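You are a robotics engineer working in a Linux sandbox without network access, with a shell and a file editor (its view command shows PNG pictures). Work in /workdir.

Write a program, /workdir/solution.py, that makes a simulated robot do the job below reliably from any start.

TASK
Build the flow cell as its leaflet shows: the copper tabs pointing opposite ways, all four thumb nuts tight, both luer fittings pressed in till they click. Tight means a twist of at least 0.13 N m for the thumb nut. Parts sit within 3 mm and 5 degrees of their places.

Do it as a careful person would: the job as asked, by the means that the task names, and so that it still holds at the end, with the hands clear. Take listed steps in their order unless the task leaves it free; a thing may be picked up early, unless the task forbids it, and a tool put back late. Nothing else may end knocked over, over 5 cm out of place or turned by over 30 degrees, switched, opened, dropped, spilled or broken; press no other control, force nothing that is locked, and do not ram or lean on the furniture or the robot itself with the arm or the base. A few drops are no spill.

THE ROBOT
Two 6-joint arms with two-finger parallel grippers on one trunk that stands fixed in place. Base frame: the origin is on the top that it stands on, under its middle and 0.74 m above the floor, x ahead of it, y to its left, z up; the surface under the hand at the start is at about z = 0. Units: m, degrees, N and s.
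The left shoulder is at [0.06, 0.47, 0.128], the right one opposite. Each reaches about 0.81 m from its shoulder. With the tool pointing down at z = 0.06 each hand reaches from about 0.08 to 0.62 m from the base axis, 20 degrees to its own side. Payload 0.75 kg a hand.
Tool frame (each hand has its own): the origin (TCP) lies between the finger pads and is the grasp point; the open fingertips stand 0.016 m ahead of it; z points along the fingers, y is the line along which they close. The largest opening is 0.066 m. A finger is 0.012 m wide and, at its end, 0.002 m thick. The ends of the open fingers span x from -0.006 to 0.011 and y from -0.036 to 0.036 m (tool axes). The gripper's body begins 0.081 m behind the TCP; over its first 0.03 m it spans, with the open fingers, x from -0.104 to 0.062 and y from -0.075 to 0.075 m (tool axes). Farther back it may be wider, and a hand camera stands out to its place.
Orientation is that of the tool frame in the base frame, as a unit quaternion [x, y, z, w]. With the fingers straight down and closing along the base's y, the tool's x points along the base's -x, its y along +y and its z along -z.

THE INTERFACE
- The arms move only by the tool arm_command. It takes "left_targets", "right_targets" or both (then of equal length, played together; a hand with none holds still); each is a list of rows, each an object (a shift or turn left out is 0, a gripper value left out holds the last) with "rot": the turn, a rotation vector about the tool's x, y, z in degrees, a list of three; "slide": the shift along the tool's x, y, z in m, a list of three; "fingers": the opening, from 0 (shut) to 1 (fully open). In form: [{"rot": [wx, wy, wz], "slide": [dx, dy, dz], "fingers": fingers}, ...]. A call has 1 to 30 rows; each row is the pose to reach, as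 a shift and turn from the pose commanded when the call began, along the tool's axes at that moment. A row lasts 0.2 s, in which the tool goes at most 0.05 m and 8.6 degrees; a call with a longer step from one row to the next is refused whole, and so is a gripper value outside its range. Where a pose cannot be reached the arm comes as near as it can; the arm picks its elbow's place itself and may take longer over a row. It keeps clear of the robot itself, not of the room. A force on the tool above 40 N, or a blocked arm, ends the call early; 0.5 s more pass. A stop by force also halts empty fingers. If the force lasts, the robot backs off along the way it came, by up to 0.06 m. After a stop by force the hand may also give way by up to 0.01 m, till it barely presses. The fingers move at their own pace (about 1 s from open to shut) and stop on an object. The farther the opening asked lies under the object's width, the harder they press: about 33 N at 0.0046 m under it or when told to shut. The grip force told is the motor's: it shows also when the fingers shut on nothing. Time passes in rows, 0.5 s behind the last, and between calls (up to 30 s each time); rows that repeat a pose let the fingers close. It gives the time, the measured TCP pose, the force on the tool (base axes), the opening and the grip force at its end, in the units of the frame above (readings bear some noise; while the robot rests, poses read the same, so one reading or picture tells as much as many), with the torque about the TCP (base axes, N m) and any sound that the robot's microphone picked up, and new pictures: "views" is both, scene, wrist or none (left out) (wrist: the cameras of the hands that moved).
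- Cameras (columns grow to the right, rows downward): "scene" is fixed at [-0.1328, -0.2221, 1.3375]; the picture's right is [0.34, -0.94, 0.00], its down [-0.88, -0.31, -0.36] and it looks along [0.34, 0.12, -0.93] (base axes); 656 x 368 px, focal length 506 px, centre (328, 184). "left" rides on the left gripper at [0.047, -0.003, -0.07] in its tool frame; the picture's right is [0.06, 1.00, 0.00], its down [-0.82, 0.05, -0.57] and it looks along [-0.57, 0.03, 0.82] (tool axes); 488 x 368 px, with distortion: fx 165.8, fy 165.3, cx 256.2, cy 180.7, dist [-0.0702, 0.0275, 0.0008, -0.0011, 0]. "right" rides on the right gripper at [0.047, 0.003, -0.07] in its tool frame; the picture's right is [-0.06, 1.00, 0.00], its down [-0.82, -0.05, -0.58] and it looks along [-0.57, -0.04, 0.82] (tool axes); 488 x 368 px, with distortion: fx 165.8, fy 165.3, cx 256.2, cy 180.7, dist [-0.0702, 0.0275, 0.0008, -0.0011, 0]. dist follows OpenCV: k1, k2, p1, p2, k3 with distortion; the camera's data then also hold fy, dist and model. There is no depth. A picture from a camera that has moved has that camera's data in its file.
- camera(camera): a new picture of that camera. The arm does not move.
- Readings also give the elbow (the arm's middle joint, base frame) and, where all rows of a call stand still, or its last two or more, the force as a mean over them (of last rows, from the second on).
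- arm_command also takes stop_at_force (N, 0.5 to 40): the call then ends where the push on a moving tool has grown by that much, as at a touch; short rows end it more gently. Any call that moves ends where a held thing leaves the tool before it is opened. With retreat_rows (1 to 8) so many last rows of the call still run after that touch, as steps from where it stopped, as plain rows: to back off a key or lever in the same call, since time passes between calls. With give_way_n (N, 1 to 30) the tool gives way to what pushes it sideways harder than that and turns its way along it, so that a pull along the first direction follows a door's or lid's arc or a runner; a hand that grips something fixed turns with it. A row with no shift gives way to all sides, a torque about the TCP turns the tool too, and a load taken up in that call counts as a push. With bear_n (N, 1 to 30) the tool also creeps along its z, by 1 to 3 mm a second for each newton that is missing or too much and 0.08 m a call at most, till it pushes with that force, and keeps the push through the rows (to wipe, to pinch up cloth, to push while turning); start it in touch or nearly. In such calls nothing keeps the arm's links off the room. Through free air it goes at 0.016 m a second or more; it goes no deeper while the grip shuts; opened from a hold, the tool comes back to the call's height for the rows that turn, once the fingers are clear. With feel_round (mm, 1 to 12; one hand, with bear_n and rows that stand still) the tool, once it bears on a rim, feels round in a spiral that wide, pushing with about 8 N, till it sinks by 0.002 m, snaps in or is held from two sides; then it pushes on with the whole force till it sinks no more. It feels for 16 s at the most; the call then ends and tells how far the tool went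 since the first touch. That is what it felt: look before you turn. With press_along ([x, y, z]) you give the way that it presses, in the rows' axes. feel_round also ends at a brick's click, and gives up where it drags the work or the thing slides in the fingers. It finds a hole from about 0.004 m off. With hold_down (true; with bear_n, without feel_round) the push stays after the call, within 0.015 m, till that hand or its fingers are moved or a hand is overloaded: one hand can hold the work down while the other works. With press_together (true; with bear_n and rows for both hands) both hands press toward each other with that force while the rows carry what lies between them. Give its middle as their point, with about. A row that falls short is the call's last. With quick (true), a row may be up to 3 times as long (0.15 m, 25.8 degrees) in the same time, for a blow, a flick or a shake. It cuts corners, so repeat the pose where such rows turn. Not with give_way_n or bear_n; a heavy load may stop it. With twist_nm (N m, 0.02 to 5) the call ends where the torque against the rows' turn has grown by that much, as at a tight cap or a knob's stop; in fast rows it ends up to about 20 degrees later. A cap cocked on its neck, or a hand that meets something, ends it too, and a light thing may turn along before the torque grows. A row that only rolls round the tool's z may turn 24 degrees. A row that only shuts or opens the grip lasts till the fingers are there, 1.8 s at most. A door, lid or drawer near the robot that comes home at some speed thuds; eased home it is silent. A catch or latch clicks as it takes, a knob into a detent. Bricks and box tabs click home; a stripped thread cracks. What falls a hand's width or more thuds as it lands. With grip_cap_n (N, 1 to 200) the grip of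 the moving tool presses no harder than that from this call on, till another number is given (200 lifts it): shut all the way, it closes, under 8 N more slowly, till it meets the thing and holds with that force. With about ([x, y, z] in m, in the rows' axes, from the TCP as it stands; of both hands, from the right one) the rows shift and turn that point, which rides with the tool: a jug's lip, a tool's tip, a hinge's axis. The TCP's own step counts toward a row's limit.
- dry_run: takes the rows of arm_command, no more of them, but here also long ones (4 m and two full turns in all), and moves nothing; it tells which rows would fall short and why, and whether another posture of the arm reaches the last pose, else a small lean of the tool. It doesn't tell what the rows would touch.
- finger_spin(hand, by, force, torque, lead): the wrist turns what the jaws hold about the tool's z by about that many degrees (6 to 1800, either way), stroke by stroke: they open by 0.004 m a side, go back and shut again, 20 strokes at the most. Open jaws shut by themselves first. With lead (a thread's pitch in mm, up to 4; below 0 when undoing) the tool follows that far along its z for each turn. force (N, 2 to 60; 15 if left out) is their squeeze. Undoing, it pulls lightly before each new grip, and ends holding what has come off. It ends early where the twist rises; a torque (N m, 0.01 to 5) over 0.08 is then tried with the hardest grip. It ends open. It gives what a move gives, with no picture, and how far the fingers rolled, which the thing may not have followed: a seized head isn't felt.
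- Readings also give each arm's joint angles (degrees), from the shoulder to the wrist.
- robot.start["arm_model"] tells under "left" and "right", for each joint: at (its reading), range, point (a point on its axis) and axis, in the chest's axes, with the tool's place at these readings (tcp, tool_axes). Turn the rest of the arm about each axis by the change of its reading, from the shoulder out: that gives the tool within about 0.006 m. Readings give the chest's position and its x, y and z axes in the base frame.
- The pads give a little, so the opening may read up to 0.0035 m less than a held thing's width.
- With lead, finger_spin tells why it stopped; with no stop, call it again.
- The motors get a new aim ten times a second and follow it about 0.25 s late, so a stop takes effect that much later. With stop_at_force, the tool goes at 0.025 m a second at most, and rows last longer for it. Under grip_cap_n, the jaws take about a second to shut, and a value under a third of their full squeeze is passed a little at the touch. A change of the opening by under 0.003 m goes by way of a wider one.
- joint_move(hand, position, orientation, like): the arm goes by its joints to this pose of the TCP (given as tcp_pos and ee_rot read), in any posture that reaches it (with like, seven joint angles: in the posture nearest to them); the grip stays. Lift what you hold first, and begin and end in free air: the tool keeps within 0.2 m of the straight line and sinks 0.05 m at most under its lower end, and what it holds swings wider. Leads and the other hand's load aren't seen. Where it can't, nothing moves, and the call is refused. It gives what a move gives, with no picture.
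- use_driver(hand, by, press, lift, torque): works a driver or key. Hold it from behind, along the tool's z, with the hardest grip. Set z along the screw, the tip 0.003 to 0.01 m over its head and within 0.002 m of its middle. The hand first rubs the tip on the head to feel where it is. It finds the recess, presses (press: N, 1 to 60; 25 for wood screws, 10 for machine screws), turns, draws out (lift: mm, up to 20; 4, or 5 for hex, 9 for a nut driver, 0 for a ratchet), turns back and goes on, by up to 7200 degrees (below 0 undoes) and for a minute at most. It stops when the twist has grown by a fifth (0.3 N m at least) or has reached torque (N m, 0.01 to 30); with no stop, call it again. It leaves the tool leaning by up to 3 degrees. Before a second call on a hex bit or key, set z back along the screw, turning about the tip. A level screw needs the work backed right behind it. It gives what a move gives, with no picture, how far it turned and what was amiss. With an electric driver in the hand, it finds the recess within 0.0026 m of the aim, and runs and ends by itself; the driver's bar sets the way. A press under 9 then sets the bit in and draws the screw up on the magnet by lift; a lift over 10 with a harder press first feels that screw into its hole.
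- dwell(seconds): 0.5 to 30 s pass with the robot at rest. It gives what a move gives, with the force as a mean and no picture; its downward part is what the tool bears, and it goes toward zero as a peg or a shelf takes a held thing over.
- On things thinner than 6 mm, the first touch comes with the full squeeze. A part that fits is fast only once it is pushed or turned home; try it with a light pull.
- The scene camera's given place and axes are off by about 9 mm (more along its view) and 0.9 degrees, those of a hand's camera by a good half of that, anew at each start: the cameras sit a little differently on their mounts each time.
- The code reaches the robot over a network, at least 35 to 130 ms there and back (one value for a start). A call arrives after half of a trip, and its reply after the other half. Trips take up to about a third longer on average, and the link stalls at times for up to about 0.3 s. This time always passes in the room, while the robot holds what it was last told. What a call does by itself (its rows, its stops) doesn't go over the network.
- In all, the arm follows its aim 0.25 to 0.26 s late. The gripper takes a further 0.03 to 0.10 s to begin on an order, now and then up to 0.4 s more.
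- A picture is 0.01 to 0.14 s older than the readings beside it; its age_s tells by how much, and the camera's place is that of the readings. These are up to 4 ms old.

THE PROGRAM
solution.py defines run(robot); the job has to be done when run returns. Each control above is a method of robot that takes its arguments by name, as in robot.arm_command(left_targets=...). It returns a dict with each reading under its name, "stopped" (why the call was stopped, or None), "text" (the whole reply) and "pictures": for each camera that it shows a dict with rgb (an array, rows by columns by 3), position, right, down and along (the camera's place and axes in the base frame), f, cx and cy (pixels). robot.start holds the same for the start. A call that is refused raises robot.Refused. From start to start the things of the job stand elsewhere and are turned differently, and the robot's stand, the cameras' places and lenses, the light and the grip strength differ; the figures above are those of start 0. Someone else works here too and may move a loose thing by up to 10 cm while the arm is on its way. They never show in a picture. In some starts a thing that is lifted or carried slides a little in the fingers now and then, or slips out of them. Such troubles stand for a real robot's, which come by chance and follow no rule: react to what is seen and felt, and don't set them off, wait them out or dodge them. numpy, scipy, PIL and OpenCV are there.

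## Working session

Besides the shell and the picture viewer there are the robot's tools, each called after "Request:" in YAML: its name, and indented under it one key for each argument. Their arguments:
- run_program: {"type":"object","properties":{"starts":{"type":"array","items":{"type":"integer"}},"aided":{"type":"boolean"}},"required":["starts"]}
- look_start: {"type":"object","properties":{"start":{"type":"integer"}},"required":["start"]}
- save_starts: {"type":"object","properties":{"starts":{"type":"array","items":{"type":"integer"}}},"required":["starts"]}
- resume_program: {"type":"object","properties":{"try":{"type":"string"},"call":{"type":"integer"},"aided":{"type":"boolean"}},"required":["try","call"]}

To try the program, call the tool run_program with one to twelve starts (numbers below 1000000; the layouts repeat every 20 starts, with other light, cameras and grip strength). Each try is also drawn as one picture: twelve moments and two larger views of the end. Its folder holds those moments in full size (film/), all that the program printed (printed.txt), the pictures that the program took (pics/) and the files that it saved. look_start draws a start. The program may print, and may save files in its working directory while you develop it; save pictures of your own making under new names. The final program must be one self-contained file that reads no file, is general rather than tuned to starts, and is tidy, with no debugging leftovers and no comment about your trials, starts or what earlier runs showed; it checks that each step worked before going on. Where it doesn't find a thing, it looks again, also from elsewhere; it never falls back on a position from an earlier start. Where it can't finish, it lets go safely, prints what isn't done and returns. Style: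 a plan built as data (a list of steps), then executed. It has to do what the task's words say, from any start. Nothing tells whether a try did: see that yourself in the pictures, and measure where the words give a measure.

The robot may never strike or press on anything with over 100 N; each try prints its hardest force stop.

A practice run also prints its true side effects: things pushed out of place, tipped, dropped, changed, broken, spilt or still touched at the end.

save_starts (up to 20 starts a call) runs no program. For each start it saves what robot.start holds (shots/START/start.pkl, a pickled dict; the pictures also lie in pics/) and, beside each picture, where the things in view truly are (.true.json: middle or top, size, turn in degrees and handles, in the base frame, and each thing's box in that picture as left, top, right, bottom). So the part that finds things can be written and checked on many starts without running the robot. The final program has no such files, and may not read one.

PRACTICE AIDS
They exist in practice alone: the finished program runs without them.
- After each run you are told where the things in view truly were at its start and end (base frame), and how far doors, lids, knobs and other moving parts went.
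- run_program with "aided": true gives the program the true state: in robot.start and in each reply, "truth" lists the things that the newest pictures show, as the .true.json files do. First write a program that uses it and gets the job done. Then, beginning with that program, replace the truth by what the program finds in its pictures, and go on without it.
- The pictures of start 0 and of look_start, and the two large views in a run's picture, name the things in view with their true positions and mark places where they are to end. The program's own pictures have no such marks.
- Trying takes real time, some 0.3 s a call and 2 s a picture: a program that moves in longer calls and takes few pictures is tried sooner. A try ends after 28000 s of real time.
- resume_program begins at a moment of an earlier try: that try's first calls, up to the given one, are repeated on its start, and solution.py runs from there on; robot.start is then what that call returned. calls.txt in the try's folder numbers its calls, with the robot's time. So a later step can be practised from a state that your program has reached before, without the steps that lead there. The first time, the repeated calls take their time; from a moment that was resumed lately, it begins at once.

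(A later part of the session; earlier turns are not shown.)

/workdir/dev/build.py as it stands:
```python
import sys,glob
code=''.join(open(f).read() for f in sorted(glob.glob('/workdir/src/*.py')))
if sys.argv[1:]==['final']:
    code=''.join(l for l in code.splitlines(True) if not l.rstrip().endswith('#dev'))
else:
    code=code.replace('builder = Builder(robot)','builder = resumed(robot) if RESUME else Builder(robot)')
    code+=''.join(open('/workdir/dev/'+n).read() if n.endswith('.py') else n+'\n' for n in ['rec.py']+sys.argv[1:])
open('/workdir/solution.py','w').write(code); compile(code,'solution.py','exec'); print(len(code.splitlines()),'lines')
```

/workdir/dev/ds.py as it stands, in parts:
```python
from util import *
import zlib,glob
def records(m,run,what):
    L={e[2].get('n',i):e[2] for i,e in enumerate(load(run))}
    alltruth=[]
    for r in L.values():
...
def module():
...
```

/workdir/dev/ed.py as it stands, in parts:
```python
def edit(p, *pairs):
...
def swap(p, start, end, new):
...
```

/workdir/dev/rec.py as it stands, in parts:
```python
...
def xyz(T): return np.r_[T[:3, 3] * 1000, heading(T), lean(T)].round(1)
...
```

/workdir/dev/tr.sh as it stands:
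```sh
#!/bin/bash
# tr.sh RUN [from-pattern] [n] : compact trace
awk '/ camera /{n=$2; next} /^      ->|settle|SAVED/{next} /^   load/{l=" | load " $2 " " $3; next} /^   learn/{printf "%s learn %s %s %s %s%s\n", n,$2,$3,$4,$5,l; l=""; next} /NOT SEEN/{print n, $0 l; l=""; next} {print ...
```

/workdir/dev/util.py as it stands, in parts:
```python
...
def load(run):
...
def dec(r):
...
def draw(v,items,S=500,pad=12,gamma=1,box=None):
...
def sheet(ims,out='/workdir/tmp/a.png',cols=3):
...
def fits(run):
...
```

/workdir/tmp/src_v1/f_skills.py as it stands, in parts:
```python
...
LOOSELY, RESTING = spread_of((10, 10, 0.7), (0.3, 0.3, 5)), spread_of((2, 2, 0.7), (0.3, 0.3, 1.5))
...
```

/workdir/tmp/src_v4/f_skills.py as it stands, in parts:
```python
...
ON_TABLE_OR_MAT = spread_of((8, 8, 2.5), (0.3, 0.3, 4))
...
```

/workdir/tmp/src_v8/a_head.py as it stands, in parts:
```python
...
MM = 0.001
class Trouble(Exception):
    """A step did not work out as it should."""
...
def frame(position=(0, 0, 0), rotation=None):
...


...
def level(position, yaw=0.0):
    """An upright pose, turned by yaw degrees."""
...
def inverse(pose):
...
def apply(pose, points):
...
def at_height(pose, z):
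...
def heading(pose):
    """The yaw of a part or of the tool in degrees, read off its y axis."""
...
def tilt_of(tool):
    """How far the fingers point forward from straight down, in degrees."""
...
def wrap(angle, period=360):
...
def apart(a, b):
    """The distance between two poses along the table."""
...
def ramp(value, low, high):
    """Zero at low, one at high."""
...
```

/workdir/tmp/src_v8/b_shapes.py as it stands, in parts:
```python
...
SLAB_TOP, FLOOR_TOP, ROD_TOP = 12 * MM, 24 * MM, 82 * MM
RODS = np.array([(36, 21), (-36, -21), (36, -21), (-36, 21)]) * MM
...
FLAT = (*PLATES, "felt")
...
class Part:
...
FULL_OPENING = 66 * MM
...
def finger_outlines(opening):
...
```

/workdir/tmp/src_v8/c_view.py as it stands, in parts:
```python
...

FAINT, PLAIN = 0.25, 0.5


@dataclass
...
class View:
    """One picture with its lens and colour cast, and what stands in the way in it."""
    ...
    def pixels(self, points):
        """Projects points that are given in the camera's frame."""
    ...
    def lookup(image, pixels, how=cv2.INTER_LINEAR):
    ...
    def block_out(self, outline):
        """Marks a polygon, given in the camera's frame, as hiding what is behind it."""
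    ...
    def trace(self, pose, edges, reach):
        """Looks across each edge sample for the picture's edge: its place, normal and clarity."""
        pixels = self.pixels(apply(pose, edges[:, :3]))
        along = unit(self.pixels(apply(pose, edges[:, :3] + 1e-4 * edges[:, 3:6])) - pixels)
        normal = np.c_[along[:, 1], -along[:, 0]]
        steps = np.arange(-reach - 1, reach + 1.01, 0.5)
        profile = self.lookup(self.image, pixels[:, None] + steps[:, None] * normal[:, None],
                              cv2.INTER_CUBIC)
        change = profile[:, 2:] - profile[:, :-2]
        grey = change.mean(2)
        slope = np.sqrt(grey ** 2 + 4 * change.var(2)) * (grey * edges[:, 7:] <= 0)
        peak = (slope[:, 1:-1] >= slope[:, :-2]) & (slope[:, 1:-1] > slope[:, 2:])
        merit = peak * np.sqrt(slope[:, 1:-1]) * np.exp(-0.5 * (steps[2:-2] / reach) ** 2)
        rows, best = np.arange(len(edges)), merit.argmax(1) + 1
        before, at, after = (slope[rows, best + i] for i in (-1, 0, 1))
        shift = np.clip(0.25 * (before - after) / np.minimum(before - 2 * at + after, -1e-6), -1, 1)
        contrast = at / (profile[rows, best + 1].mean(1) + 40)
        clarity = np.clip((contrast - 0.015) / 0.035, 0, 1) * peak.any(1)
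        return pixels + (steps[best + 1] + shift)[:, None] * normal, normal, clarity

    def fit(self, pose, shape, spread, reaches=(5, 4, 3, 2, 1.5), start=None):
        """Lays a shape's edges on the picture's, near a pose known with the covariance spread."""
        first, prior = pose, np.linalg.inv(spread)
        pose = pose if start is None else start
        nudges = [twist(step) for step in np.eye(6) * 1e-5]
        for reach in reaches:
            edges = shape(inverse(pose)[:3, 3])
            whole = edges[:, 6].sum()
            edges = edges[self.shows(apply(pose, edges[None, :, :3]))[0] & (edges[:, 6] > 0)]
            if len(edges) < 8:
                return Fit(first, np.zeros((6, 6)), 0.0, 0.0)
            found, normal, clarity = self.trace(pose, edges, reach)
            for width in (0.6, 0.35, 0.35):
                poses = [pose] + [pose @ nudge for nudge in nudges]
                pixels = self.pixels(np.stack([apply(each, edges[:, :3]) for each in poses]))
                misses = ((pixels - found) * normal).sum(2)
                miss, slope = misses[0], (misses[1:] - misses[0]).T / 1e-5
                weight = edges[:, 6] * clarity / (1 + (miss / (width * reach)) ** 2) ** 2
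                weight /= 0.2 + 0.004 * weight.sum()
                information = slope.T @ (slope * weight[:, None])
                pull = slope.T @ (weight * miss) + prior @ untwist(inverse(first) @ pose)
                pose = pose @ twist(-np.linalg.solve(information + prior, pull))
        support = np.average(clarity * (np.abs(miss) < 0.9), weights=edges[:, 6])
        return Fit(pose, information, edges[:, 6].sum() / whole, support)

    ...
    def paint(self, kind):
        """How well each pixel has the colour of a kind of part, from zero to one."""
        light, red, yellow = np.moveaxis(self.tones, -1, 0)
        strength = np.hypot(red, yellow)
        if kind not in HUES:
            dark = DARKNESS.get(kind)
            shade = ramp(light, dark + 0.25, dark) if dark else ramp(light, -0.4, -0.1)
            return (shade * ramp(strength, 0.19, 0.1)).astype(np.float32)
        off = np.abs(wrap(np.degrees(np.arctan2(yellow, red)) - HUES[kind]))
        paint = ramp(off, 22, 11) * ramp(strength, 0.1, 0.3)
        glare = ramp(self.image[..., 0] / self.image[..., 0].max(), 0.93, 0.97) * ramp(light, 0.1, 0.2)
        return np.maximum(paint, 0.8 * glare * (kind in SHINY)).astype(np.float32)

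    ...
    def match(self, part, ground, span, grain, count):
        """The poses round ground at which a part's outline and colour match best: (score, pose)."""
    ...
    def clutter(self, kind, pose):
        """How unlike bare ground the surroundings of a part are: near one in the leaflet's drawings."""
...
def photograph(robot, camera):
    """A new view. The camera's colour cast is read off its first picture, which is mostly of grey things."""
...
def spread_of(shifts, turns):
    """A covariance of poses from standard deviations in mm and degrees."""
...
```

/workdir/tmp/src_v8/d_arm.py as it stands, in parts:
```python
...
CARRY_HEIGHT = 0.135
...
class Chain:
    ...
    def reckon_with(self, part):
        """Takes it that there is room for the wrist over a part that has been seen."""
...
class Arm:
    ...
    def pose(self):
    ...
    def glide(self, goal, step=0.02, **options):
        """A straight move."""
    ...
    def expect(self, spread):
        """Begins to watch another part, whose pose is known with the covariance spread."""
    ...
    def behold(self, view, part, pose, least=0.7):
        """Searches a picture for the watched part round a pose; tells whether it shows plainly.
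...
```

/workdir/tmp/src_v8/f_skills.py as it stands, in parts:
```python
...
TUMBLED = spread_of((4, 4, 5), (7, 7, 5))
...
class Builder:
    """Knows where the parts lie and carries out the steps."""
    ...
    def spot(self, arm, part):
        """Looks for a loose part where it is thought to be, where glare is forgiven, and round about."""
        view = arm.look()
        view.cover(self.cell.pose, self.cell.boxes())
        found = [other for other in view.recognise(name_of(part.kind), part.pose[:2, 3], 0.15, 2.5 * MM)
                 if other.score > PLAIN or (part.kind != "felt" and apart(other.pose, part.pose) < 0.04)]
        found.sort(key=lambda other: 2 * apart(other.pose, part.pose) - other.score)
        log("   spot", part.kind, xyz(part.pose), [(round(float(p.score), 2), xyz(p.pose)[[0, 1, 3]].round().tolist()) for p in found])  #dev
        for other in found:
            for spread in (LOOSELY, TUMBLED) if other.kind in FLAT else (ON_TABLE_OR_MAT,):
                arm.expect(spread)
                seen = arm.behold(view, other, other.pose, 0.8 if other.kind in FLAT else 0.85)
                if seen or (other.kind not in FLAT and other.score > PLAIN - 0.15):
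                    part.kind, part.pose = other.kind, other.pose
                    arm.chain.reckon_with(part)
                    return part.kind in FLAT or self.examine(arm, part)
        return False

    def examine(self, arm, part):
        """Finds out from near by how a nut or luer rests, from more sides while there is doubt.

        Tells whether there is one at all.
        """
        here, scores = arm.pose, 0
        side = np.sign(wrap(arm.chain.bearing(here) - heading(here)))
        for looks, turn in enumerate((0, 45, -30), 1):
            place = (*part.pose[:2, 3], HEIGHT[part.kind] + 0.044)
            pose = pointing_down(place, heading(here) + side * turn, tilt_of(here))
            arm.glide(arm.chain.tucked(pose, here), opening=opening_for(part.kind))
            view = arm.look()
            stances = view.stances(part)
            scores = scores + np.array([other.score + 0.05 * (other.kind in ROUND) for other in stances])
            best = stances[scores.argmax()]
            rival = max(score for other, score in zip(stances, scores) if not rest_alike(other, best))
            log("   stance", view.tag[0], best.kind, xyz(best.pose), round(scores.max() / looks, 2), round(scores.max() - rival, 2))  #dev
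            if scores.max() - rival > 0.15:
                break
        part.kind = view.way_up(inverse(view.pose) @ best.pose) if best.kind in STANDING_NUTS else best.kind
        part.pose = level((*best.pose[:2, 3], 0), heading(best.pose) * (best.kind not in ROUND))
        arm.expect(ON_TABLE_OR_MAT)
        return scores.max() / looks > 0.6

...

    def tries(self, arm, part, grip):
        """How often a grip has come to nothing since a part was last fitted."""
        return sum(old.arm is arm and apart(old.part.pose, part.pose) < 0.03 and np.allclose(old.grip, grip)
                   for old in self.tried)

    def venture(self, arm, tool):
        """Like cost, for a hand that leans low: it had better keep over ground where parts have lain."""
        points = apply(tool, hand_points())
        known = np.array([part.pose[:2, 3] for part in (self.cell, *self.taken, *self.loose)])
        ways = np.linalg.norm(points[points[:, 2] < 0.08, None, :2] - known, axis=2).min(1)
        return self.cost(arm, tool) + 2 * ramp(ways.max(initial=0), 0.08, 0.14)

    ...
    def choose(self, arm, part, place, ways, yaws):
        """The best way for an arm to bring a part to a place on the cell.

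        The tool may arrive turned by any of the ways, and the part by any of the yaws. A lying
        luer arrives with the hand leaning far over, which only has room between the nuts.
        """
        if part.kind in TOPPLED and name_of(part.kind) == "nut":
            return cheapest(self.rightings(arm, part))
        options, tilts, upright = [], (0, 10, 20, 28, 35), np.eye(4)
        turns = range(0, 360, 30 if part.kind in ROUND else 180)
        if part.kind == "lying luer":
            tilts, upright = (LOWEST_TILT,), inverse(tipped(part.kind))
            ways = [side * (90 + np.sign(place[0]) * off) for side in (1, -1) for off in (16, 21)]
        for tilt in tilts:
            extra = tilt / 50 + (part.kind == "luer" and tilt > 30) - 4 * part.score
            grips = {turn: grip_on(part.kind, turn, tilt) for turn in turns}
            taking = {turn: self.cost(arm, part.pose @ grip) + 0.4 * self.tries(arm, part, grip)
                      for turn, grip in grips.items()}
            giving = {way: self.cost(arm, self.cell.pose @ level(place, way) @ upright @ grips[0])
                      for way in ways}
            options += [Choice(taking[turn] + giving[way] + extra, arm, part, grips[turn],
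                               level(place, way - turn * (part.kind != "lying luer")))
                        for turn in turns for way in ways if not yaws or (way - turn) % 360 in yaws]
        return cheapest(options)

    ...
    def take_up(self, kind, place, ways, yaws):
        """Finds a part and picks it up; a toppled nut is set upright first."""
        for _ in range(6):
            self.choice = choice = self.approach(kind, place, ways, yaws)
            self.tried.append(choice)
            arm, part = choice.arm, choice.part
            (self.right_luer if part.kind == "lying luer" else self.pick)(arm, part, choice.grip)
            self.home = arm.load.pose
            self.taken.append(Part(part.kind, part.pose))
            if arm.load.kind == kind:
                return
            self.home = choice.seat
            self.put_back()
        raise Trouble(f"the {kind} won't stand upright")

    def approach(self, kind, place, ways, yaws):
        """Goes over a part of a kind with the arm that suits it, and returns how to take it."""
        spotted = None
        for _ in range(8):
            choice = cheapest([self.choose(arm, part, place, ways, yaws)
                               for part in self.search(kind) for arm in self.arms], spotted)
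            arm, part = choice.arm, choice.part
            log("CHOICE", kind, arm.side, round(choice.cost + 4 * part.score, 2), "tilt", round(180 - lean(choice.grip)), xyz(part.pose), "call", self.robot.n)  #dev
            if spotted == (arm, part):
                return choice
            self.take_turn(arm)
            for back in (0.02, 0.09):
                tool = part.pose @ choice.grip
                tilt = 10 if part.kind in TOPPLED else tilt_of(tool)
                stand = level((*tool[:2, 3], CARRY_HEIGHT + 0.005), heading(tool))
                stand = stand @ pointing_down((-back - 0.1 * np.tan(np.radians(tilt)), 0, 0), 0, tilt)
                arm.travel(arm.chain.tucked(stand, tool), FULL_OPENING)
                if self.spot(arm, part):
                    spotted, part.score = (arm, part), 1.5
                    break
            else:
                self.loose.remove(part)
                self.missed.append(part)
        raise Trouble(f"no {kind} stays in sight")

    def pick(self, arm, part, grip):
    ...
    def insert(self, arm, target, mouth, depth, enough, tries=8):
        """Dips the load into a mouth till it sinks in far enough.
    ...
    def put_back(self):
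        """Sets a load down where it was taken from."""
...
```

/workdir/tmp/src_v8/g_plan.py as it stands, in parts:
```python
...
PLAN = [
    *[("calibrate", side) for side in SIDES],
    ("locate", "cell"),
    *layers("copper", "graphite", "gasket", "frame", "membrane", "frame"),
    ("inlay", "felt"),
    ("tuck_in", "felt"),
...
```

View /workdir/tmp/a.png

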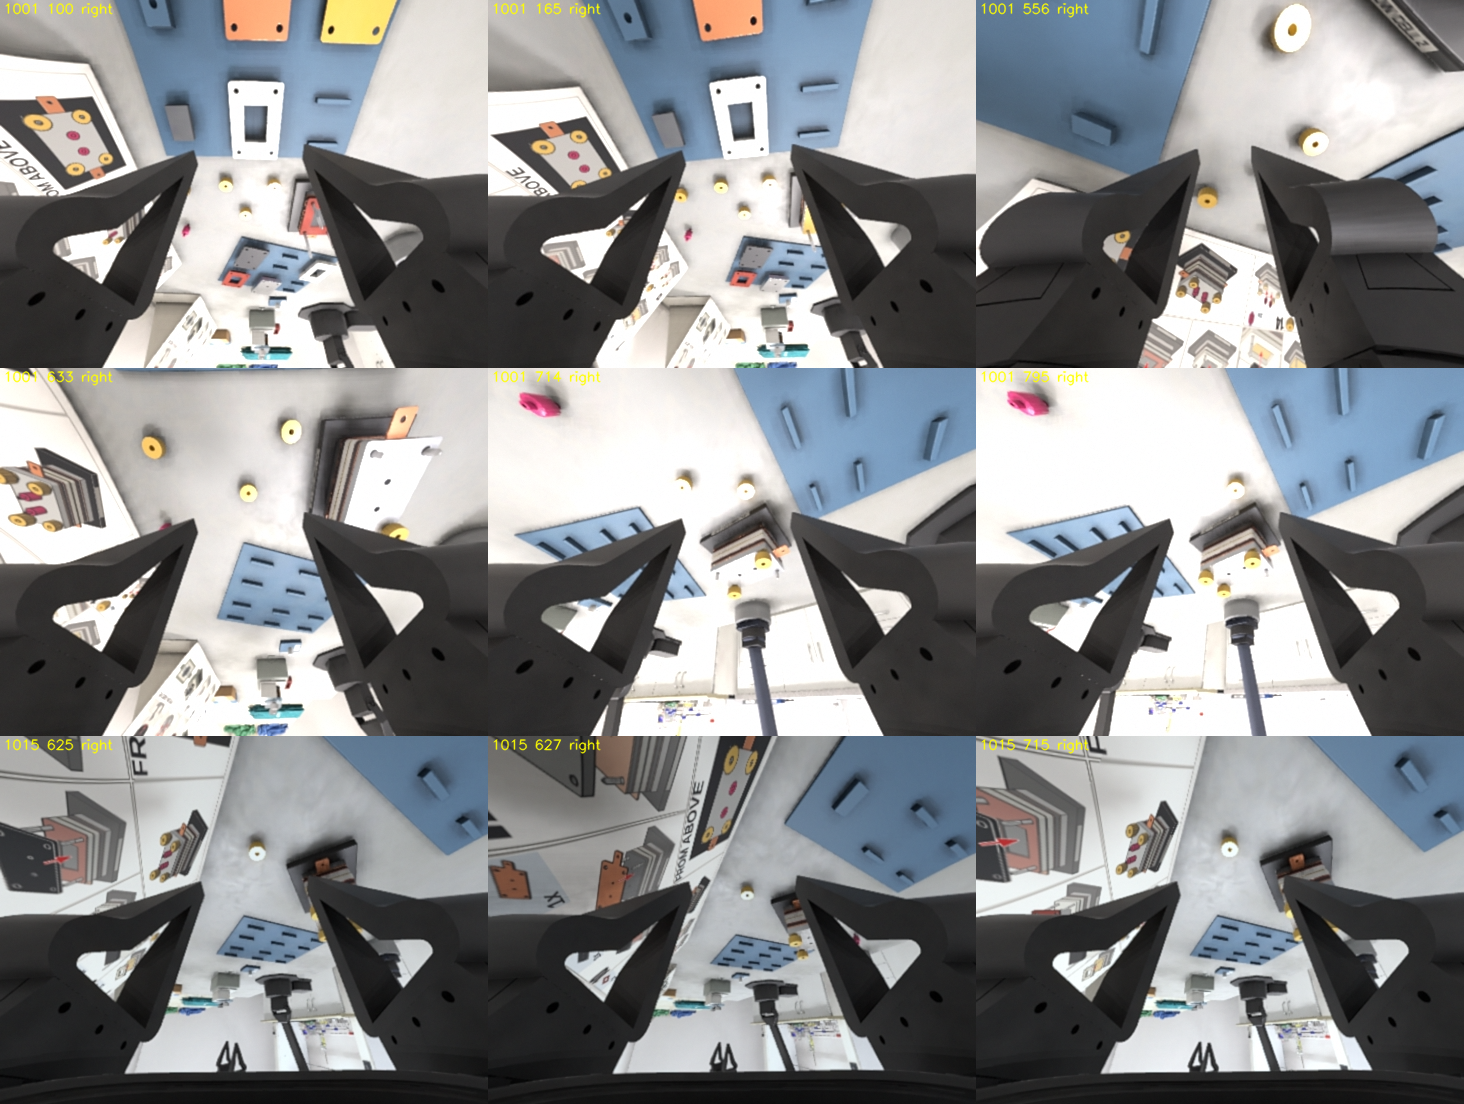

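```bash
cd /workdir/dev; cat > t51.py <<'E'
from util import *
import ds,glob,re
M=ds.module(); globals().update({k:v for k,v in vars(M).items() if not k.startswith('_') and k not in('load','fits')})
np.set_printoptions(precision=2,suppress=True,linewidth=200)
for run in ['039_start1001','039_start1015','039_start1002','039_start1008','037_start403']:
    try: L={e[2].get('n',i):e[2] for i,e in enumerate(load(run))}
    except Exception as e: print(run,e); continue
    F=fits(run); best={}
    for f in F:
        if f[0] and f[1] in('frame','end plate','membrane','copper','nut') and f[6]>60 and (f[0],f[1]) and f[5]>best.get((f[0],f[1]),(0,0,0,0,0,0.5))[5]: best[f[0],f[1]]=f
    acc={}
    for (tag,kind),f in best.items():
        v=View(dec(L[tag[0]])['pictures'][tag[1]]); E=f[4].astype(float); found,normal,cl=v.trace(f[3],E,2.5)
        px=v.pixels(apply(f[3],E[:,:3])); a,b=(v.lookup(v.image,(found+s*2*normal)[None])[0] for s in(1,-1))
        bright=np.sign(a.mean(1)-b.mean(1)); sat=np.maximum(a.min(1),b.min(1))>246
        res=-((found-px)*normal).sum(1)*bright
        acc.setdefault((tag[1],kind),[]).append((f[5],sat.mean(),np.median(res[sat]) if sat.sum()>10 else np.nan,np.median(res[~sat]) if (~sat).sum()>10 else np.nan))
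    for k,r in acc.items():
        r=np.array(r); s=r[:,1]>.3
        if s.any(): print(run[-4:],k,len(r),'sat views',s.sum(),'support',r[s,0].mean().round(2),r[s,0].min().round(2),'bias sat',np.nanmedian(r[s,2]).round(2),np.nanmax(r[s,2]).round(2),'| other support',r[~s,0].mean().round(2) if (~s).any() else '-')
E
python3 t51.py 2>&1 | grep -v Warn; cat > t52.py <<'E'
from util import *
import ds
M=ds.module(); globals().update({k:v for k,v in vars(M).items() if not k.startswith('_') and k not in('load','fits')})
ims=[]
for run,ns,at in (('039_start1001',(633,),(.365,-.112)),('039_start1001',(714,716,795),(.319,-.175)),('039_start1015',(625,627,715),(.47,-.14))):
    L={e[2].get('n',i):e[2] for i,e in enumerate(load(run))}
    for n in ns:
        r=dec(L[n]); q=L[n-1]; row=[]
        for new in (0,1):
            v=photograph(type('R',(),{'start':dec(L[0]),'camera':staticmethod(lambda camera: r)}),'right') if new else View(r['pictures']['right'])
            read=frame(q['right_tcp_pos'],Rotation.from_quat(q['right_ee_rot']).as_matrix())
            for o in finger_outlines(FULL_OPENING): v.block_out(apply(inverse(v.pose)@read,o))
            g=level((*at,0)); s,p=v.match(Part('nut',g),g,0.035,1.4*MM,1)[0]
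            row.append((round(float(s),2),round(float(v.clutter('nut',p)),2),xyz(p)[:2].round().tolist()))
        print(run[-4:],n,row,v.cast)
        u,w=v.pixels(apply(inverse(v.pose)@p,(0,0,.01))).astype(int); u=np.clip(u,40,440); w=np.clip(w,40,320)
        ims.append(cv2.resize(np.vstack([v.rgb[w-40:w+40,u-40:u+40],(np.dstack([v.paint('nut')]*3)*255).astype('u1')[w-40:w+40,u-40:u+40]]),None,fx=2.6,fy=2.6))
sheet(ims,cols=7)
E
python3 t52.py
```

```text
1001 ('right', 'frame') 24 sat views 24 support 0.74 0.58 bias sat 0.26 0.72 | other support -
1001 ('right', 'copper') 8 sat views 1 support 0.84 0.84 bias sat 0.14 0.14 | other support 0.91
1015 ('right', 'nut') 37 sat views 2 support 0.96 0.94 bias sat 0.07 0.09 | other support 0.93
1008 ('right', 'frame') 8 sat views 4 support 0.96 0.87 bias sat 0.16 0.26 | other support 0.91
1008 ('right', 'copper') 8 sat views 1 support 0.99 0.99 bias sat 0.1 0.1 | other support 0.96
1008 ('right', 'nut') 32 sat views 5 support 0.98 0.96 bias sat -0.02 0.09 | other support 0.94
1001 633 [(0.42, 0.0, [366.0, -109.0]), (0.47, 0.0, [366.0, -109.0])] [ 0.02  0.   -0.02]
1001 714 [(0.28, 0.0, [326.0, -169.0]), (0.28, 0.0, [327.0, -169.0])] [ 0.02  0.   -0.02]
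1001 716 [(0.35, 0.0, [336.0, -174.0]), (0.34, 0.0, [336.0, -174.0])] [ 0.02  0.   -0.02]
1001 795 [(0.31, 0.0, [327.0, -169.0]), (0.3, 0.0, [327.0, -169.0])] [ 0.02  0.   -0.02]
1015 625 [(0.36, 0.0, [483.0, -162.0]), (0.36, 0.0, [483.0, -162.0])] [-0.01  0.    0.01]
1015 627 [(0.38, 0.0, [487.0, -175.0]), (0.38, 0.0, [487.0, -175.0])] [-0.01  0.    0.01]
1015 715 [(0.4, 0.0, [483.0, -161.0]), (0.4, 0.0, [483.0, -161.0])] [-0.01  0.    0.01]
```

View /workdir/tmp/a.png

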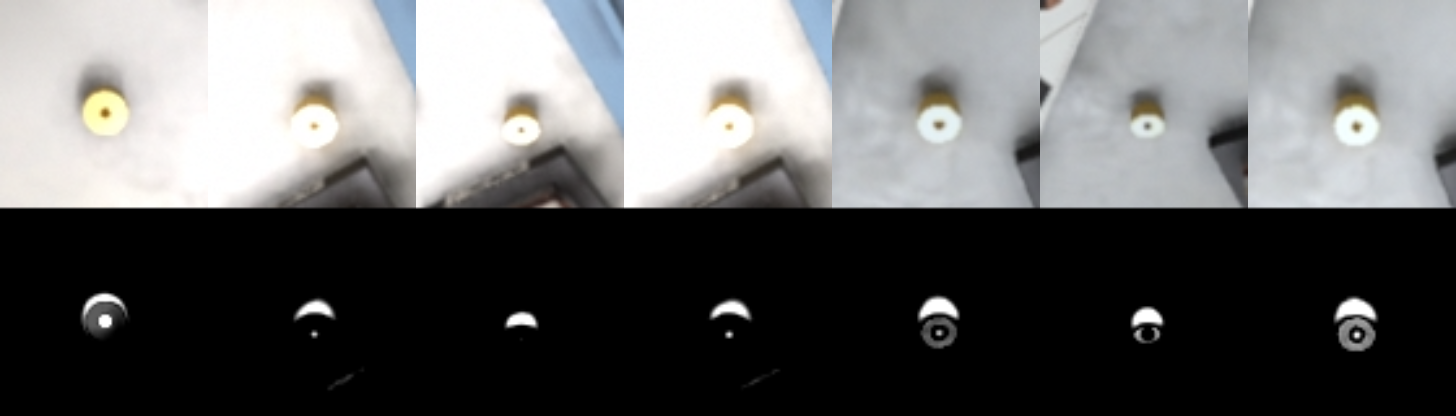

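```bash
cd /workdir/dev; cat > t53.py <<'E'
from util import *
import ds,glob,re
M=ds.module(); globals().update({k:v for k,v in vars(M).items() if not k.startswith('_') and k not in('load','fits')})
run='039_start1001'; L={e[2].get('n',i):e[2] for i,e in enumerate(load(run))}; F=fits(run); best={}
for f in F:
    if f[0] and f[1]=='frame' and f[0][1]=='right' and f[5]>best.get(f[0],(0,0,0,0,0,0.3))[5]: best[f[0]]=f
ims=[]; rows=[]
for tag,f in best.items():
    v=View(dec(L[tag[0]])['pictures'][tag[1]]); E=f[4].astype(float); found,normal,cl=v.trace(f[3],E,1.5); px=v.pixels(apply(f[3],E[:,:3]))
    miss=((found-px)*normal).sum(1); ok=cl*(np.abs(miss)<.9)
    out=[]
    for thr in (235,245):
        blown=v.lookup((v.image.min(2)>thr).astype('f4'),px[None])[0]>.9
        out+= [np.average(ok[~blown],weights=E[~blown,6]), np.average(blown,weights=E[:,6])]
    rows.append([tag[0],f[5],f[6]/100,*out,np.average(cl*(np.abs(miss)<1.4),weights=E[:,6])])
    if tag[0] in (100,167,199,234): ims.append(draw(v,[(f[3],E[ok>.5]),(f[3],E[ok<=.5])],S=450))
np.set_printoptions(precision=2,suppress=True); print(np.array(rows)[::2]); sheet(ims,cols=4)
E
python3 t53.py
```

```text
[[100.     0.68   1.     0.81   0.2    0.71   0.05   0.87]
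 [165.     0.77   1.     0.81   0.08   0.77   0.02   0.96]
 [199.     0.8    1.     0.85   0.06   0.8    0.01   0.97]
 [234.     0.58   1.     0.81   0.32   0.7    0.18   0.75]
 [240.     0.68   1.     0.79   0.18   0.71   0.05   0.89]
 [274.     0.74   1.     0.8    0.1    0.74   0.02   0.95]
 [309.     0.76   1.     0.82   0.1    0.75   0.01   0.95]
 [315.     0.73   1.     0.82   0.14   0.75   0.03   0.94]
 [349.     0.83   1.     0.85   0.05   0.81   0.     0.99]
 [356.     0.82   0.93   0.9    0.16   0.88   0.09   0.88]
 [360.     0.81   0.93   0.87   0.08   0.86   0.04   0.87]
 [367.     0.79   0.93   0.92   0.16   0.91   0.13   0.79]
 [399.     0.89   0.38   0.89   0.     0.89   0.     0.99]
 [404.     0.85   0.33   0.95   0.14   0.91   0.05   0.91]]
```

View /workdir/tmp/a.png

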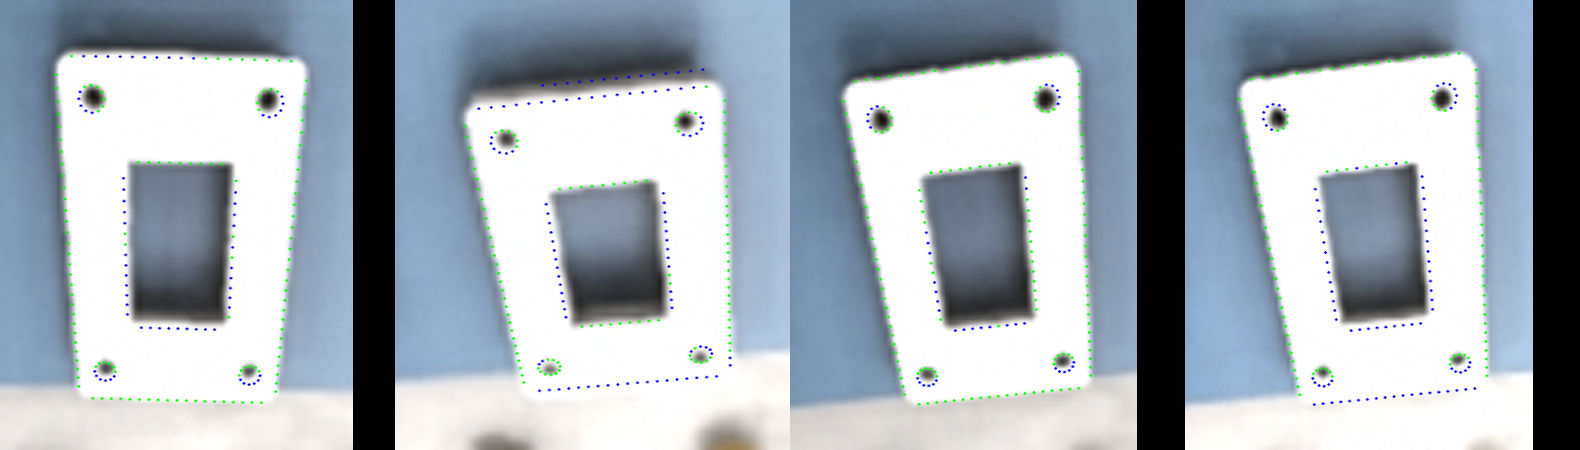

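```bash
cd /workdir/dev; cat > t54.py <<'E'
from util import *
import ds,glob,re
M=ds.module(); globals().update({k:v for k,v in vars(M).items() if not k.startswith('_') and k not in('load','fits')})
np.set_printoptions(precision=2,suppress=True,linewidth=200)
for run in ['039_start1001','039_start1008','037_start403','039_start1015']:
    L={e[2].get('n',i):e[2] for i,e in enumerate(load(run))}; best={}
    for f in fits(run):
        if f[0] and f[0][1]!='scene' and f[1] in('frame','end plate','copper','nut') and f[6]>90 and f[5]>best.get((f[0],f[1]),(0,0,0,0,0,0.55))[5]: best[f[0],f[1]]=f
    acc={}
    for (tag,kind),f in best.items():
        v=View(dec(L[tag[0]])['pictures'][tag[1]]); g=v.fit(f[3],Part(kind,np.eye(4)).edges,spread_of(4,.5),(2,1.5,1.5))
        acc.setdefault((tag[1],kind),[]).append((g.support,(np.linalg.norm(g.pose[:3,3])-np.linalg.norm(f[3][:3,3]))*1000))
    print(run[-4:],' | '.join(f'{k[0][0]} {k[1]} {np.mean(r,0)[0]:.2f} min {np.min(r,0)[0]:.2f} dz {np.mean(r,0)[1]:.1f}' for k,r in acc.items()))
E
python3 t54.py; cat > /tmp/e.py <<'E'
import sys; sys.path.insert(0,'/workdir/dev')
from ed import *
edit('c_view.py',
('''        """Looks across each edge sample for the picture's edge: its place, normal and clarity."""
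''','''        """Looks across each edge sample for the picture's edge: its place, normal, clarity and bloom.

        Bloom is how far an overexposed side is taken to spread beyond the true edge.
        """
'''),
('''        return pixels + (steps[best + 1] + shift)[:, None] * normal, normal, clarity
''','''        found = pixels + (steps[best + 1] + shift)[:, None] * normal
        sides = self.lookup(self.image, found[:, None] + np.array([[-2], [2]]) * normal[:, None]).min(2)
        bloom = BLOOM * np.diff(ramp(sides, 235, 250))
        return found + bloom * normal, normal, clarity, np.abs(bloom[:, 0])
'''),
('''found, normal, clarity = self.trace(''','''found, normal, clarity, bloom = self.trace('''),
('''(np.abs(miss) < 0.9)''','''(np.abs(miss) < 0.9 + bloom)'''),
('''FAINT, PLAIN = 0.25, 0.5
''','''FAINT, PLAIN = 0.25, 0.5
BLOOM = 0.35
'''),
('''        glare = ramp(self.image[..., 0] / self.image[..., 0].max(), 0.93, 0.97) * ramp(light, 0.1, 0.2)
''','''        peak = cv2.erode(self.image[..., 0], np.ones((3, 3))).max()
        glare = ramp(self.image[..., 0] / peak, 0.93, 0.97) * ramp(light, 0.1, 0.2)
'''))
swap('f_skills.py','    def tries(self, arm, part, grip):','    def venture','''    def tries(self, arm, tool):
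        """How often a hand has failed from this side since a part was last fitted; twice at this tilt."""
        return sum(1 + (abs(tilt_of(old) - tilt_of(tool)) < 3) for other, old in self.tried
                   if other is arm and apart(old, tool) < 0.04 and abs(wrap(heading(old) - heading(tool))) < 45)

''')
edit('f_skills.py',
('''0.4 * self.tries(arm, part, grip)''','''0.3 * self.tries(arm, part.pose @ grip)'''),
('''            self.tried.append(choice)
            arm, part = choice.arm, choice.part
''','''            arm, part = choice.arm, choice.part
            self.tried.append((arm, part.pose @ choice.grip))
'''),
('''                self.missed.append(part)
''','''                self.missed.append(part)
                self.tried.append((arm, tool))
'''))
E
python3 /tmp/e.py; python3 t54.py; python3 t52.py
```

```text
1001 l copper 1.00 min 1.00 dz 0.0 | r frame 0.71 min 0.57 dz -0.2 | l frame 0.96 min 0.91 dz -0.0 | r copper 0.98 min 0.98 dz 0.0 | l end plate 0.95 min 0.91 dz 0.0 | r nut 0.97 min 0.85 dz 0.8
1008 l copper 1.00 min 1.00 dz -0.0 | r frame 0.93 min 0.86 dz 0.0 | l frame 0.96 min 0.87 dz -0.0 | r copper 0.99 min 0.99 dz 0.0 | l end plate 0.84 min 0.76 dz -0.0 | l nut 0.98 min 0.97 dz 0.5 | r nut 0.91 min 0.58 dz 0.4
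t403 r copper 1.00 min 1.00 dz 0.3 | r frame 0.93 min 0.88 dz -0.0
1015 r copper 0.99 min 0.98 dz 0.1 | r frame 0.92 min 0.85 dz -0.0 | l copper 0.93 min 0.93 dz -0.6 | l end plate 0.95 min 0.90 dz -0.1 | r nut 0.91 min 0.64 dz 0.3
1001 l copper 1.00 min 1.00 dz 0.0 | r frame 0.94 min 0.79 dz 2.0 | l frame 0.96 min 0.91 dz -0.0 | r copper 0.99 min 0.99 dz 0.5 | l end plate 0.95 min 0.91 dz 0.0 | r nut 0.97 min 0.85 dz 0.9
1008 l copper 1.00 min 1.00 dz -0.0 | r frame 0.93 min 0.87 dz 0.2 | l frame 0.96 min 0.87 dz 0.0 | r copper 0.99 min 0.99 dz 0.1 | l end plate 0.83 min 0.76 dz -0.0 | l nut 0.98 min 0.97 dz 0.5 | r nut 0.91 min 0.58 dz 1.5
t403 r copper 1.00 min 1.00 dz 0.6 | r frame 0.93 min 0.88 dz -0.0
1015 r copper 0.99 min 0.98 dz 0.1 | r frame 0.92 min 0.85 dz -0.0 | l copper 0.93 min 0.93 dz -0.6 | l end plate 0.95 min 0.90 dz -0.1 | r nut 0.91 min 0.64 dz 0.5
1001 633 [(0.42, 0.0, [366.0, -109.0]), (0.47, 0.0, [366.0, -109.0])] [ 0.02  0.   -0.02]
1001 714 [(0.28, 0.0, [326.0, -169.0]), (0.28, 0.0, [327.0, -169.0])] [ 0.02  0.   -0.02]
1001 716 [(0.35, 0.0, [336.0, -174.0]), (0.34, 0.0, [336.0, -174.0])] [ 0.02  0.   -0.02]
1001 795 [(0.31, 0.0, [327.0, -169.0]), (0.3, 0.0, [327.0, -169.0])] [ 0.02  0.   -0.02]
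1015 625 [(0.38, 0.0, [483.0, -162.0]), (0.38, 0.0, [483.0, -162.0])] [-0.01  0.    0.01]
1015 627 [(0.38, 0.0, [487.0, -175.0]), (0.38, 0.0, [487.0, -175.0])] [-0.01  0.    0.01]
1015 715 [(0.4, 0.0, [483.0, -161.0]), (0.4, 0.0, [483.0, -161.0])] [-0.01  0.    0.01]
```

```bash
cd /workdir/dev; cat > /tmp/e.py <<'E'
import sys; sys.path.insert(0,'/workdir/dev')
from ed import *
edit('c_view.py',
('''        peak = cv2.erode(self.image[..., 0], np.ones((3, 3))).max()
        glare = ramp(self.image[..., 0] / peak, 0.93, 0.97) * ramp(light, 0.1, 0.2)
''','''        glare = ramp(self.image[..., 0] / self.image[..., 0].max(), 0.93, 0.97) * ramp(light, 0.1, 0.2)
'''),('FAINT, PLAIN = 0.25, 0.5','FAINT, PLAIN = 0.12, 0.5'))
E
python3 /tmp/e.py; cat > q5.py <<'E'
_search = Builder.search
def _only(self, kind):
    one = self.cell.pose[0, 3] < 0.3
    at = {"nut": (0.319, -0.175) if one else (0.47, -0.14), "frame": (0.35, -0.275) if one else (0.349, -0.303)}[kind]
    for _ in range(2):
        self.loose = [p for p in self.loose if apart(p.pose, frame((*at, 0))) < 0.035]
        keep = [p for p in _search(self, kind) if apart(p.pose, frame((*at, 0))) < 0.035]
        if keep: return keep
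    raise Trouble("filtered")
Builder.search = _only
def _grab(self, kind):
    if kind == "nut": self.take_up("nut", (*RODS[3], ROD_TOP - 8 * MM), range(0, 360, 30), ())
    else: self.take_up(kind, (0, 0, 0.04), (0, 180), ())
    self.put_back(); self.tried = []
    self.choice.arm.glide(at_height(self.choice.arm.pose, CARRY_HEIGHT))
Builder.grab = _grab
PLAN[3:] = [("grab", "frame"), ("grab", "nut")]
E
cd ..; python3 dev/build.py q5.py
```

```text
2215 lines
```

Request:
run_program:
  starts: [1001,1015]
  aided: true

```text
start 1001: the program ran to its end; ended at 833 s after 423 calls; force stops 0; side effects: none; picture: runs/040_start1001/film.png
truly, at the start (base frame, m): cell base middle [0.239, -0.125, 0.041], turned -89.0 degrees; copper collector middle [0.234, 0.219, 0.016], turned 70.0 degrees; graphite electrode middle [0.26, -0.275, 0.018], turned -90.0 degrees; gasket middle [0.273, 0.062, 0.016], turned -110.0 degrees; flow frame middle [0.188, 0.092, 0.019], turned -110.0 degrees; membrane plate middle [0.26, -0.4, 0.016], turned -90.0 degrees; flow frame middle [0.35, -0.275, 0.019], turned -90.0 degrees; gasket middle [0.4, 0.149, 0.016], turned -110.0 degrees; graphite electrode middle [0.357, 0.031, 0.018], turned -110.0 degrees; copper collector middle [0.35, -0.41, 0.016], turned -90.0 degrees; end plate middle [0.315, 0.179, 0.02], turned -110.0 degrees; carbon felt block middle [0.44, -0.275, 0.019], turned -90.0 degrees; thumb nut middle [0.395, -0.177, 0.008], turned 164.0 degrees; thumb nut middle [0.465, -0.164, 0.008], turned 155.0 degrees; thumb nut middle [0.319, -0.175, 0.008], turned 44.0 degrees; thumb nut middle [0.365, -0.112, 0.008], turned 125.0 degrees
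truly, at the end (base frame, m): cell base middle [0.239, -0.125, 0.041], turned -89.0 degrees; copper collector middle [0.234, 0.219, 0.016], turned 70.0 degrees; graphite electrode middle [0.26, -0.275, 0.018], turned -90.0 degrees; gasket middle [0.273, 0.062, 0.016], turned -110.0 degrees; flow frame middle [0.188, 0.092, 0.019], turned -110.0 degrees; membrane plate middle [0.26, -0.4, 0.016], turned -90.0 degrees; flow frame middle [0.349, -0.274, 0.019], turned -90.0 degrees; gasket middle [0.4, 0.149, 0.016], turned -110.0 degrees; graphite electrode middle [0.357, 0.031, 0.018], turned -110.0 degrees; copper collector middle [0.35, -0.41, 0.016], turned -90.0 degrees; end plate middle [0.315, 0.179, 0.02], turned -110.0 degrees; carbon felt block middle [0.44, -0.275, 0.019], turned -90.0 degrees; thumb nut middle [0.395, -0.177, 0.008], turned 164.0 degrees; thumb nut middle [0.465, -0.164, 0.008], turned 155.0 degrees; thumb nut middle [0.319, -0.175, 0.008], turned 44.0 degrees; thumb nut middle [0.365, -0.112, 0.008], turned 125.0 degrees
grab nut: no nut stays in sight
grab nut: no nut stays in sight
grab nut: no nut stays in sight
grab nut: no nut stays in sight
grab nut: no nut stays in sight
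grab nut: no nut stays in sight
Not done: grab nut

start 1015: the program ran to its end; ended at 91 s after 52 calls; force stops 0; side effects: none; picture: runs/040_start1015/film.png
truly, at the start (base frame, m): cell base middle [0.346, -0.131, 0.041], turned 140.0 degrees; copper collector middle [0.205, 0.198, 0.016], turned 90.0 degrees; graphite electrode middle [0.259, -0.3, 0.018], turned -92.0 degrees; gasket middle [0.296, 0.063, 0.016], turned -90.0 degrees; flow frame middle [0.206, 0.063, 0.019], turned -90.0 degrees; membrane plate middle [0.255, -0.425, 0.016], turned -92.0 degrees; flow frame middle [0.349, -0.303, 0.019], turned -92.0 degrees; gasket middle [0.385, 0.189, 0.016], turned -90.0 degrees; graphite electrode middle [0.386, 0.064, 0.018], turned -90.0 degrees; copper collector middle [0.344, -0.438, 0.016], turned -92.0 degrees; end plate middle [0.295, 0.188, 0.02], turned -90.0 degrees; carbon felt block middle [0.439, -0.306, 0.019], turned -92.0 degrees; thumb nut middle [0.47, -0.14, 0.008], turned -119.0 degrees; thumb nut middle [0.541, -0.406, 0.008], turned -128.0 degrees; thumb nut middle [0.323, -0.028, 0.008], turned -89.0 degrees; thumb nut middle [0.47, -0.039, 0.008], turned -142.0 degrees
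truly, at the end (base frame, m): cell base middle [0.346, -0.131, 0.041], turned 140.0 degrees; copper collector middle [0.205, 0.198, 0.016], turned 90.0 degrees; graphite electrode middle [0.259, -0.3, 0.018], turned -92.0 degrees; gasket middle [0.296, 0.063, 0.016], turned -90.0 degrees; flow frame middle [0.206, 0.063, 0.019], turned -90.0 degrees; membrane plate middle [0.255, -0.425, 0.016], turned -92.0 degrees; flow frame middle [0.349, -0.303, 0.019], turned -92.0 degrees; gasket middle [0.385, 0.189, 0.016], turned -90.0 degrees; graphite electrode middle [0.386, 0.064, 0.018], turned -90.0 degrees; copper collector middle [0.344, -0.438, 0.016], turned -92.0 degrees; end plate middle [0.295, 0.188, 0.02], turned -90.0 degrees; carbon felt block middle [0.439, -0.306, 0.019], turned -92.0 degrees; thumb nut middle [0.471, -0.14, 0.008], turned -119.0 degrees; thumb nut middle [0.541, -0.406, 0.008], turned -128.0 degrees; thumb nut middle [0.323, -0.028, 0.008], turned -89.0 degrees; thumb nut middle [0.47, -0.039, 0.008], turned -142.0 degrees
The flow cell is built.
```

```bash
cd /workdir; bash dev/tr.sh 040_start1001 | grep "STEP\|CHOICE\|spot\|stance\|TROUBLE\|NOT SEEN\|learn" | cut -c1-120 | head -48; bash dev/tr.sh 040_start1015 | grep "STEP\|CHOICE\|spot\|stance\|TROUBLE\|NOT SEEN\|learn" | cut -c1-120 | tail -9
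```

```text
STEP calibrate right attempt 0 call 0
STEP calibrate left attempt 0 call 5
STEP locate cell attempt 0 call 10
14 learn cell 0.97 0.95 innov
STEP grab frame attempt 0 call 14
CHOICE frame right 0.34 tilt 0 [ 352. -274. 15. 86.1 0. ] call 16
 spot frame [ 352. -274. 15. 86.1 0. ] [(0.68, [352.0, -279.0, 93.0])]
18 learn frame 1.0 1.0 innov
CHOICE frame right 0.4 tilt 0 [ 352.7 -279.3 15. 91.6 0. ] call 18
20 learn frame 0.99 1.0 innov
STEP grab nut attempt 0 call 31
CHOICE nut right 0.38 tilt 10 [ 319.9 -174.3 0. -0. 0. ] call 33
 spot nut [ 319.9 -174.3 0. -0. 0. ] [(0.15, [327.0, -182.0, -0.0])]
36 NOT SEEN nut 0.8 1.0
 spot nut [ 319.9 -174.3 0. -0. 0. ] [(0.24, [332.0, -189.0, -0.0])]
38 NOT SEEN nut 0.6 1.0
CHOICE nut right 0.51 tilt 20 [ 319.9 -174.3 0. -0. 0. ] call 41
 spot nut [ 319.9 -174.3 0. -0. 0. ] [(0.51, [396.0, -178.0, -0.0]), (0.56, [468.0, -160.0, -0.0]), (0.18, [320.0, -188.
43 learn nut 0.97 1.0 innov
 stance 45 upturned nut [ 396.1 -182.7 -6. -0. 0. ] 0.52 0.01
 stance 47 nut [ 395.7 -181.1 -1.6 0. 0. ] 0.73 0.46
CHOICE nut right 0.51 tilt 20 [ 319.9 -174.3 0. -0. 0. ] call 49
 spot nut [ 319.9 -174.3 0. -0. 0. ] [(0.55, [466.0, -163.0, -0.0]), (0.17, [320.0, -188.0, -0.0])]
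51 learn nut 0.98 1.0 innov
 stance 53 lying nut [ 467.8 -169.4 -11.9 109.2 0. ] 0.55 0.04
 stance 55 nut [ 466.8 -168.3 -1.7 0. 0. ] 0.74 0.45
CHOICE nut right 0.51 tilt 20 [ 319.9 -174.3 0. -0. 0. ] call 57
 spot nut [ 319.9 -174.3 0. -0. 0. ] [(0.56, [466.0, -163.0, -0.0]), (0.18, [318.0, -187.0, -0.0])]
59 learn nut 0.99 1.0 innov
 stance 61 nut [ 466.4 -168.8 -10.7 0. 0. ] 0.53 0.03
 stance 63 nut [ 466.8 -168.5 -1.5 0. 0.1] 0.78 0.59
CHOICE nut right 0.51 tilt 20 [ 319.9 -174.3 0. -0. 0. ] call 65
 spot nut [ 319.9 -174.3 0. -0. 0. ] [(0.57, [467.0, -163.0, -0.0]), (0.17, [318.0, -188.0, -0.0])]
67 learn nut 0.98 1.0 innov
 stance 69 lying nut [ 466.6 -169.4 -10.7 83.9 0. ] 0.53 0.0
 stance 71 nut [ 467. -168.1 -1.8 0. 0. ] 0.76 0.45
CHOICE nut right 0.51 tilt 20 [ 319.9 -174.3 0. -0. 0. ] call 73
 spot nut [ 319.9 -174.3 0. -0. 0. ] [(0.56, [467.0, -163.0, -0.0]), (0.17, [320.0, -188.0, -0.0])]
75 learn nut 0.99 1.0 innov
 stance 77 lying nut [ 466.5 -168.5 -8.9 -79.7 0. ] 0.57 0.03
 stance 79 nut [ 466.8 -168.2 -0.6 0. 0.1] 0.78 0.59
CHOICE nut right 0.51 tilt 20 [ 319.9 -174.3 0. -0. 0. ] call 81
 spot nut [ 319.9 -174.3 0. -0. 0. ] [(0.56, [467.0, -163.0, -0.0]), (0.18, [318.0, -187.0, -0.0])]
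83 learn nut 0.99 1.0 innov
 stance 85 lying nut [ 467. -169.2 -9.9 109. 0. ] 0.55 0.0
 stance 87 nut [ 466.6 -167.9 -1.2 0. 0. ] 0.77 0.53
CHOICE nut right 0.51 tilt 20 [ 319.9 -174.3 0. -0. 0. ] call 89
 spot nut [ 319.9 -174.3 0. -0. 0. ] [(0.56, [466.0, -165.0, -0.0]), (0.19, [318.0, -187.0, -0.0])]
STEP grab nut attempt 0 call 30
CHOICE nut right 0.56 tilt 10 [ 463.4 -124.8 0. -0. 0. ] call 32
 spot nut [ 463.4 -124.8 0. -0. 0. ] [(0.28, [463.0, -128.0, -0.0])]
34 learn nut 0.98 1.0 innov
 stance 36 nut [ 462.9 -128. -1.7 0. 0. ] 1.03 0.38
CHOICE nut right 0.52 tilt 10 [ 462.9 -128. 0. -0. 0. ] call 36
38 learn nut 0.96 1.0 innov
STEP withdraw right attempt 0 call 49
STEP withdraw left attempt 0 call 51
```

```bash
cd /workdir/dev; cat > /tmp/e.py <<'E'
import sys; sys.path.insert(0,'/workdir/dev')
from ed import *
swap('f_skills.py','''        for other in found:
            for spread in (LOOSELY''','    def examine','''        for other in found:
            if other.kind not in FLAT:
                arm.expect(ON_TABLE_OR_MAT)
                arm.behold(view, other, other.pose, 0.85)
            elif not any(arm.behold(view, other, other.pose, 0.8, spread) for spread in (LOOSELY, TUMBLED)):
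                continue
            part.kind, part.pose = other.kind, other.pose
            arm.chain.reckon_with(part)
            return part.kind in FLAT or self.examine(arm, part)
        return False

''') if 0 else None
edit('f_skills.py',
('''                if seen or (other.kind not in FLAT and other.score > PLAIN - 0.15):
''','''                if seen or other.kind not in FLAT:
'''))
E
python3 /tmp/e.py; cat >> q5.py <<'E'
_rec = View.recognise
def _rec2(self, kind, middle, span, grain):
    return [p for p in _rec(self, kind, middle, span, grain) if kind != "nut" or apart(p.pose, frame((0.319, -0.175, 0))) < 0.04]
View.recognise = _rec2
PLAN[3:] = [("grab", "nut")] * 2
ATTEMPTS = 3
E
cd ..; python3 dev/build.py q5.py
```

```text
2221 lines
```

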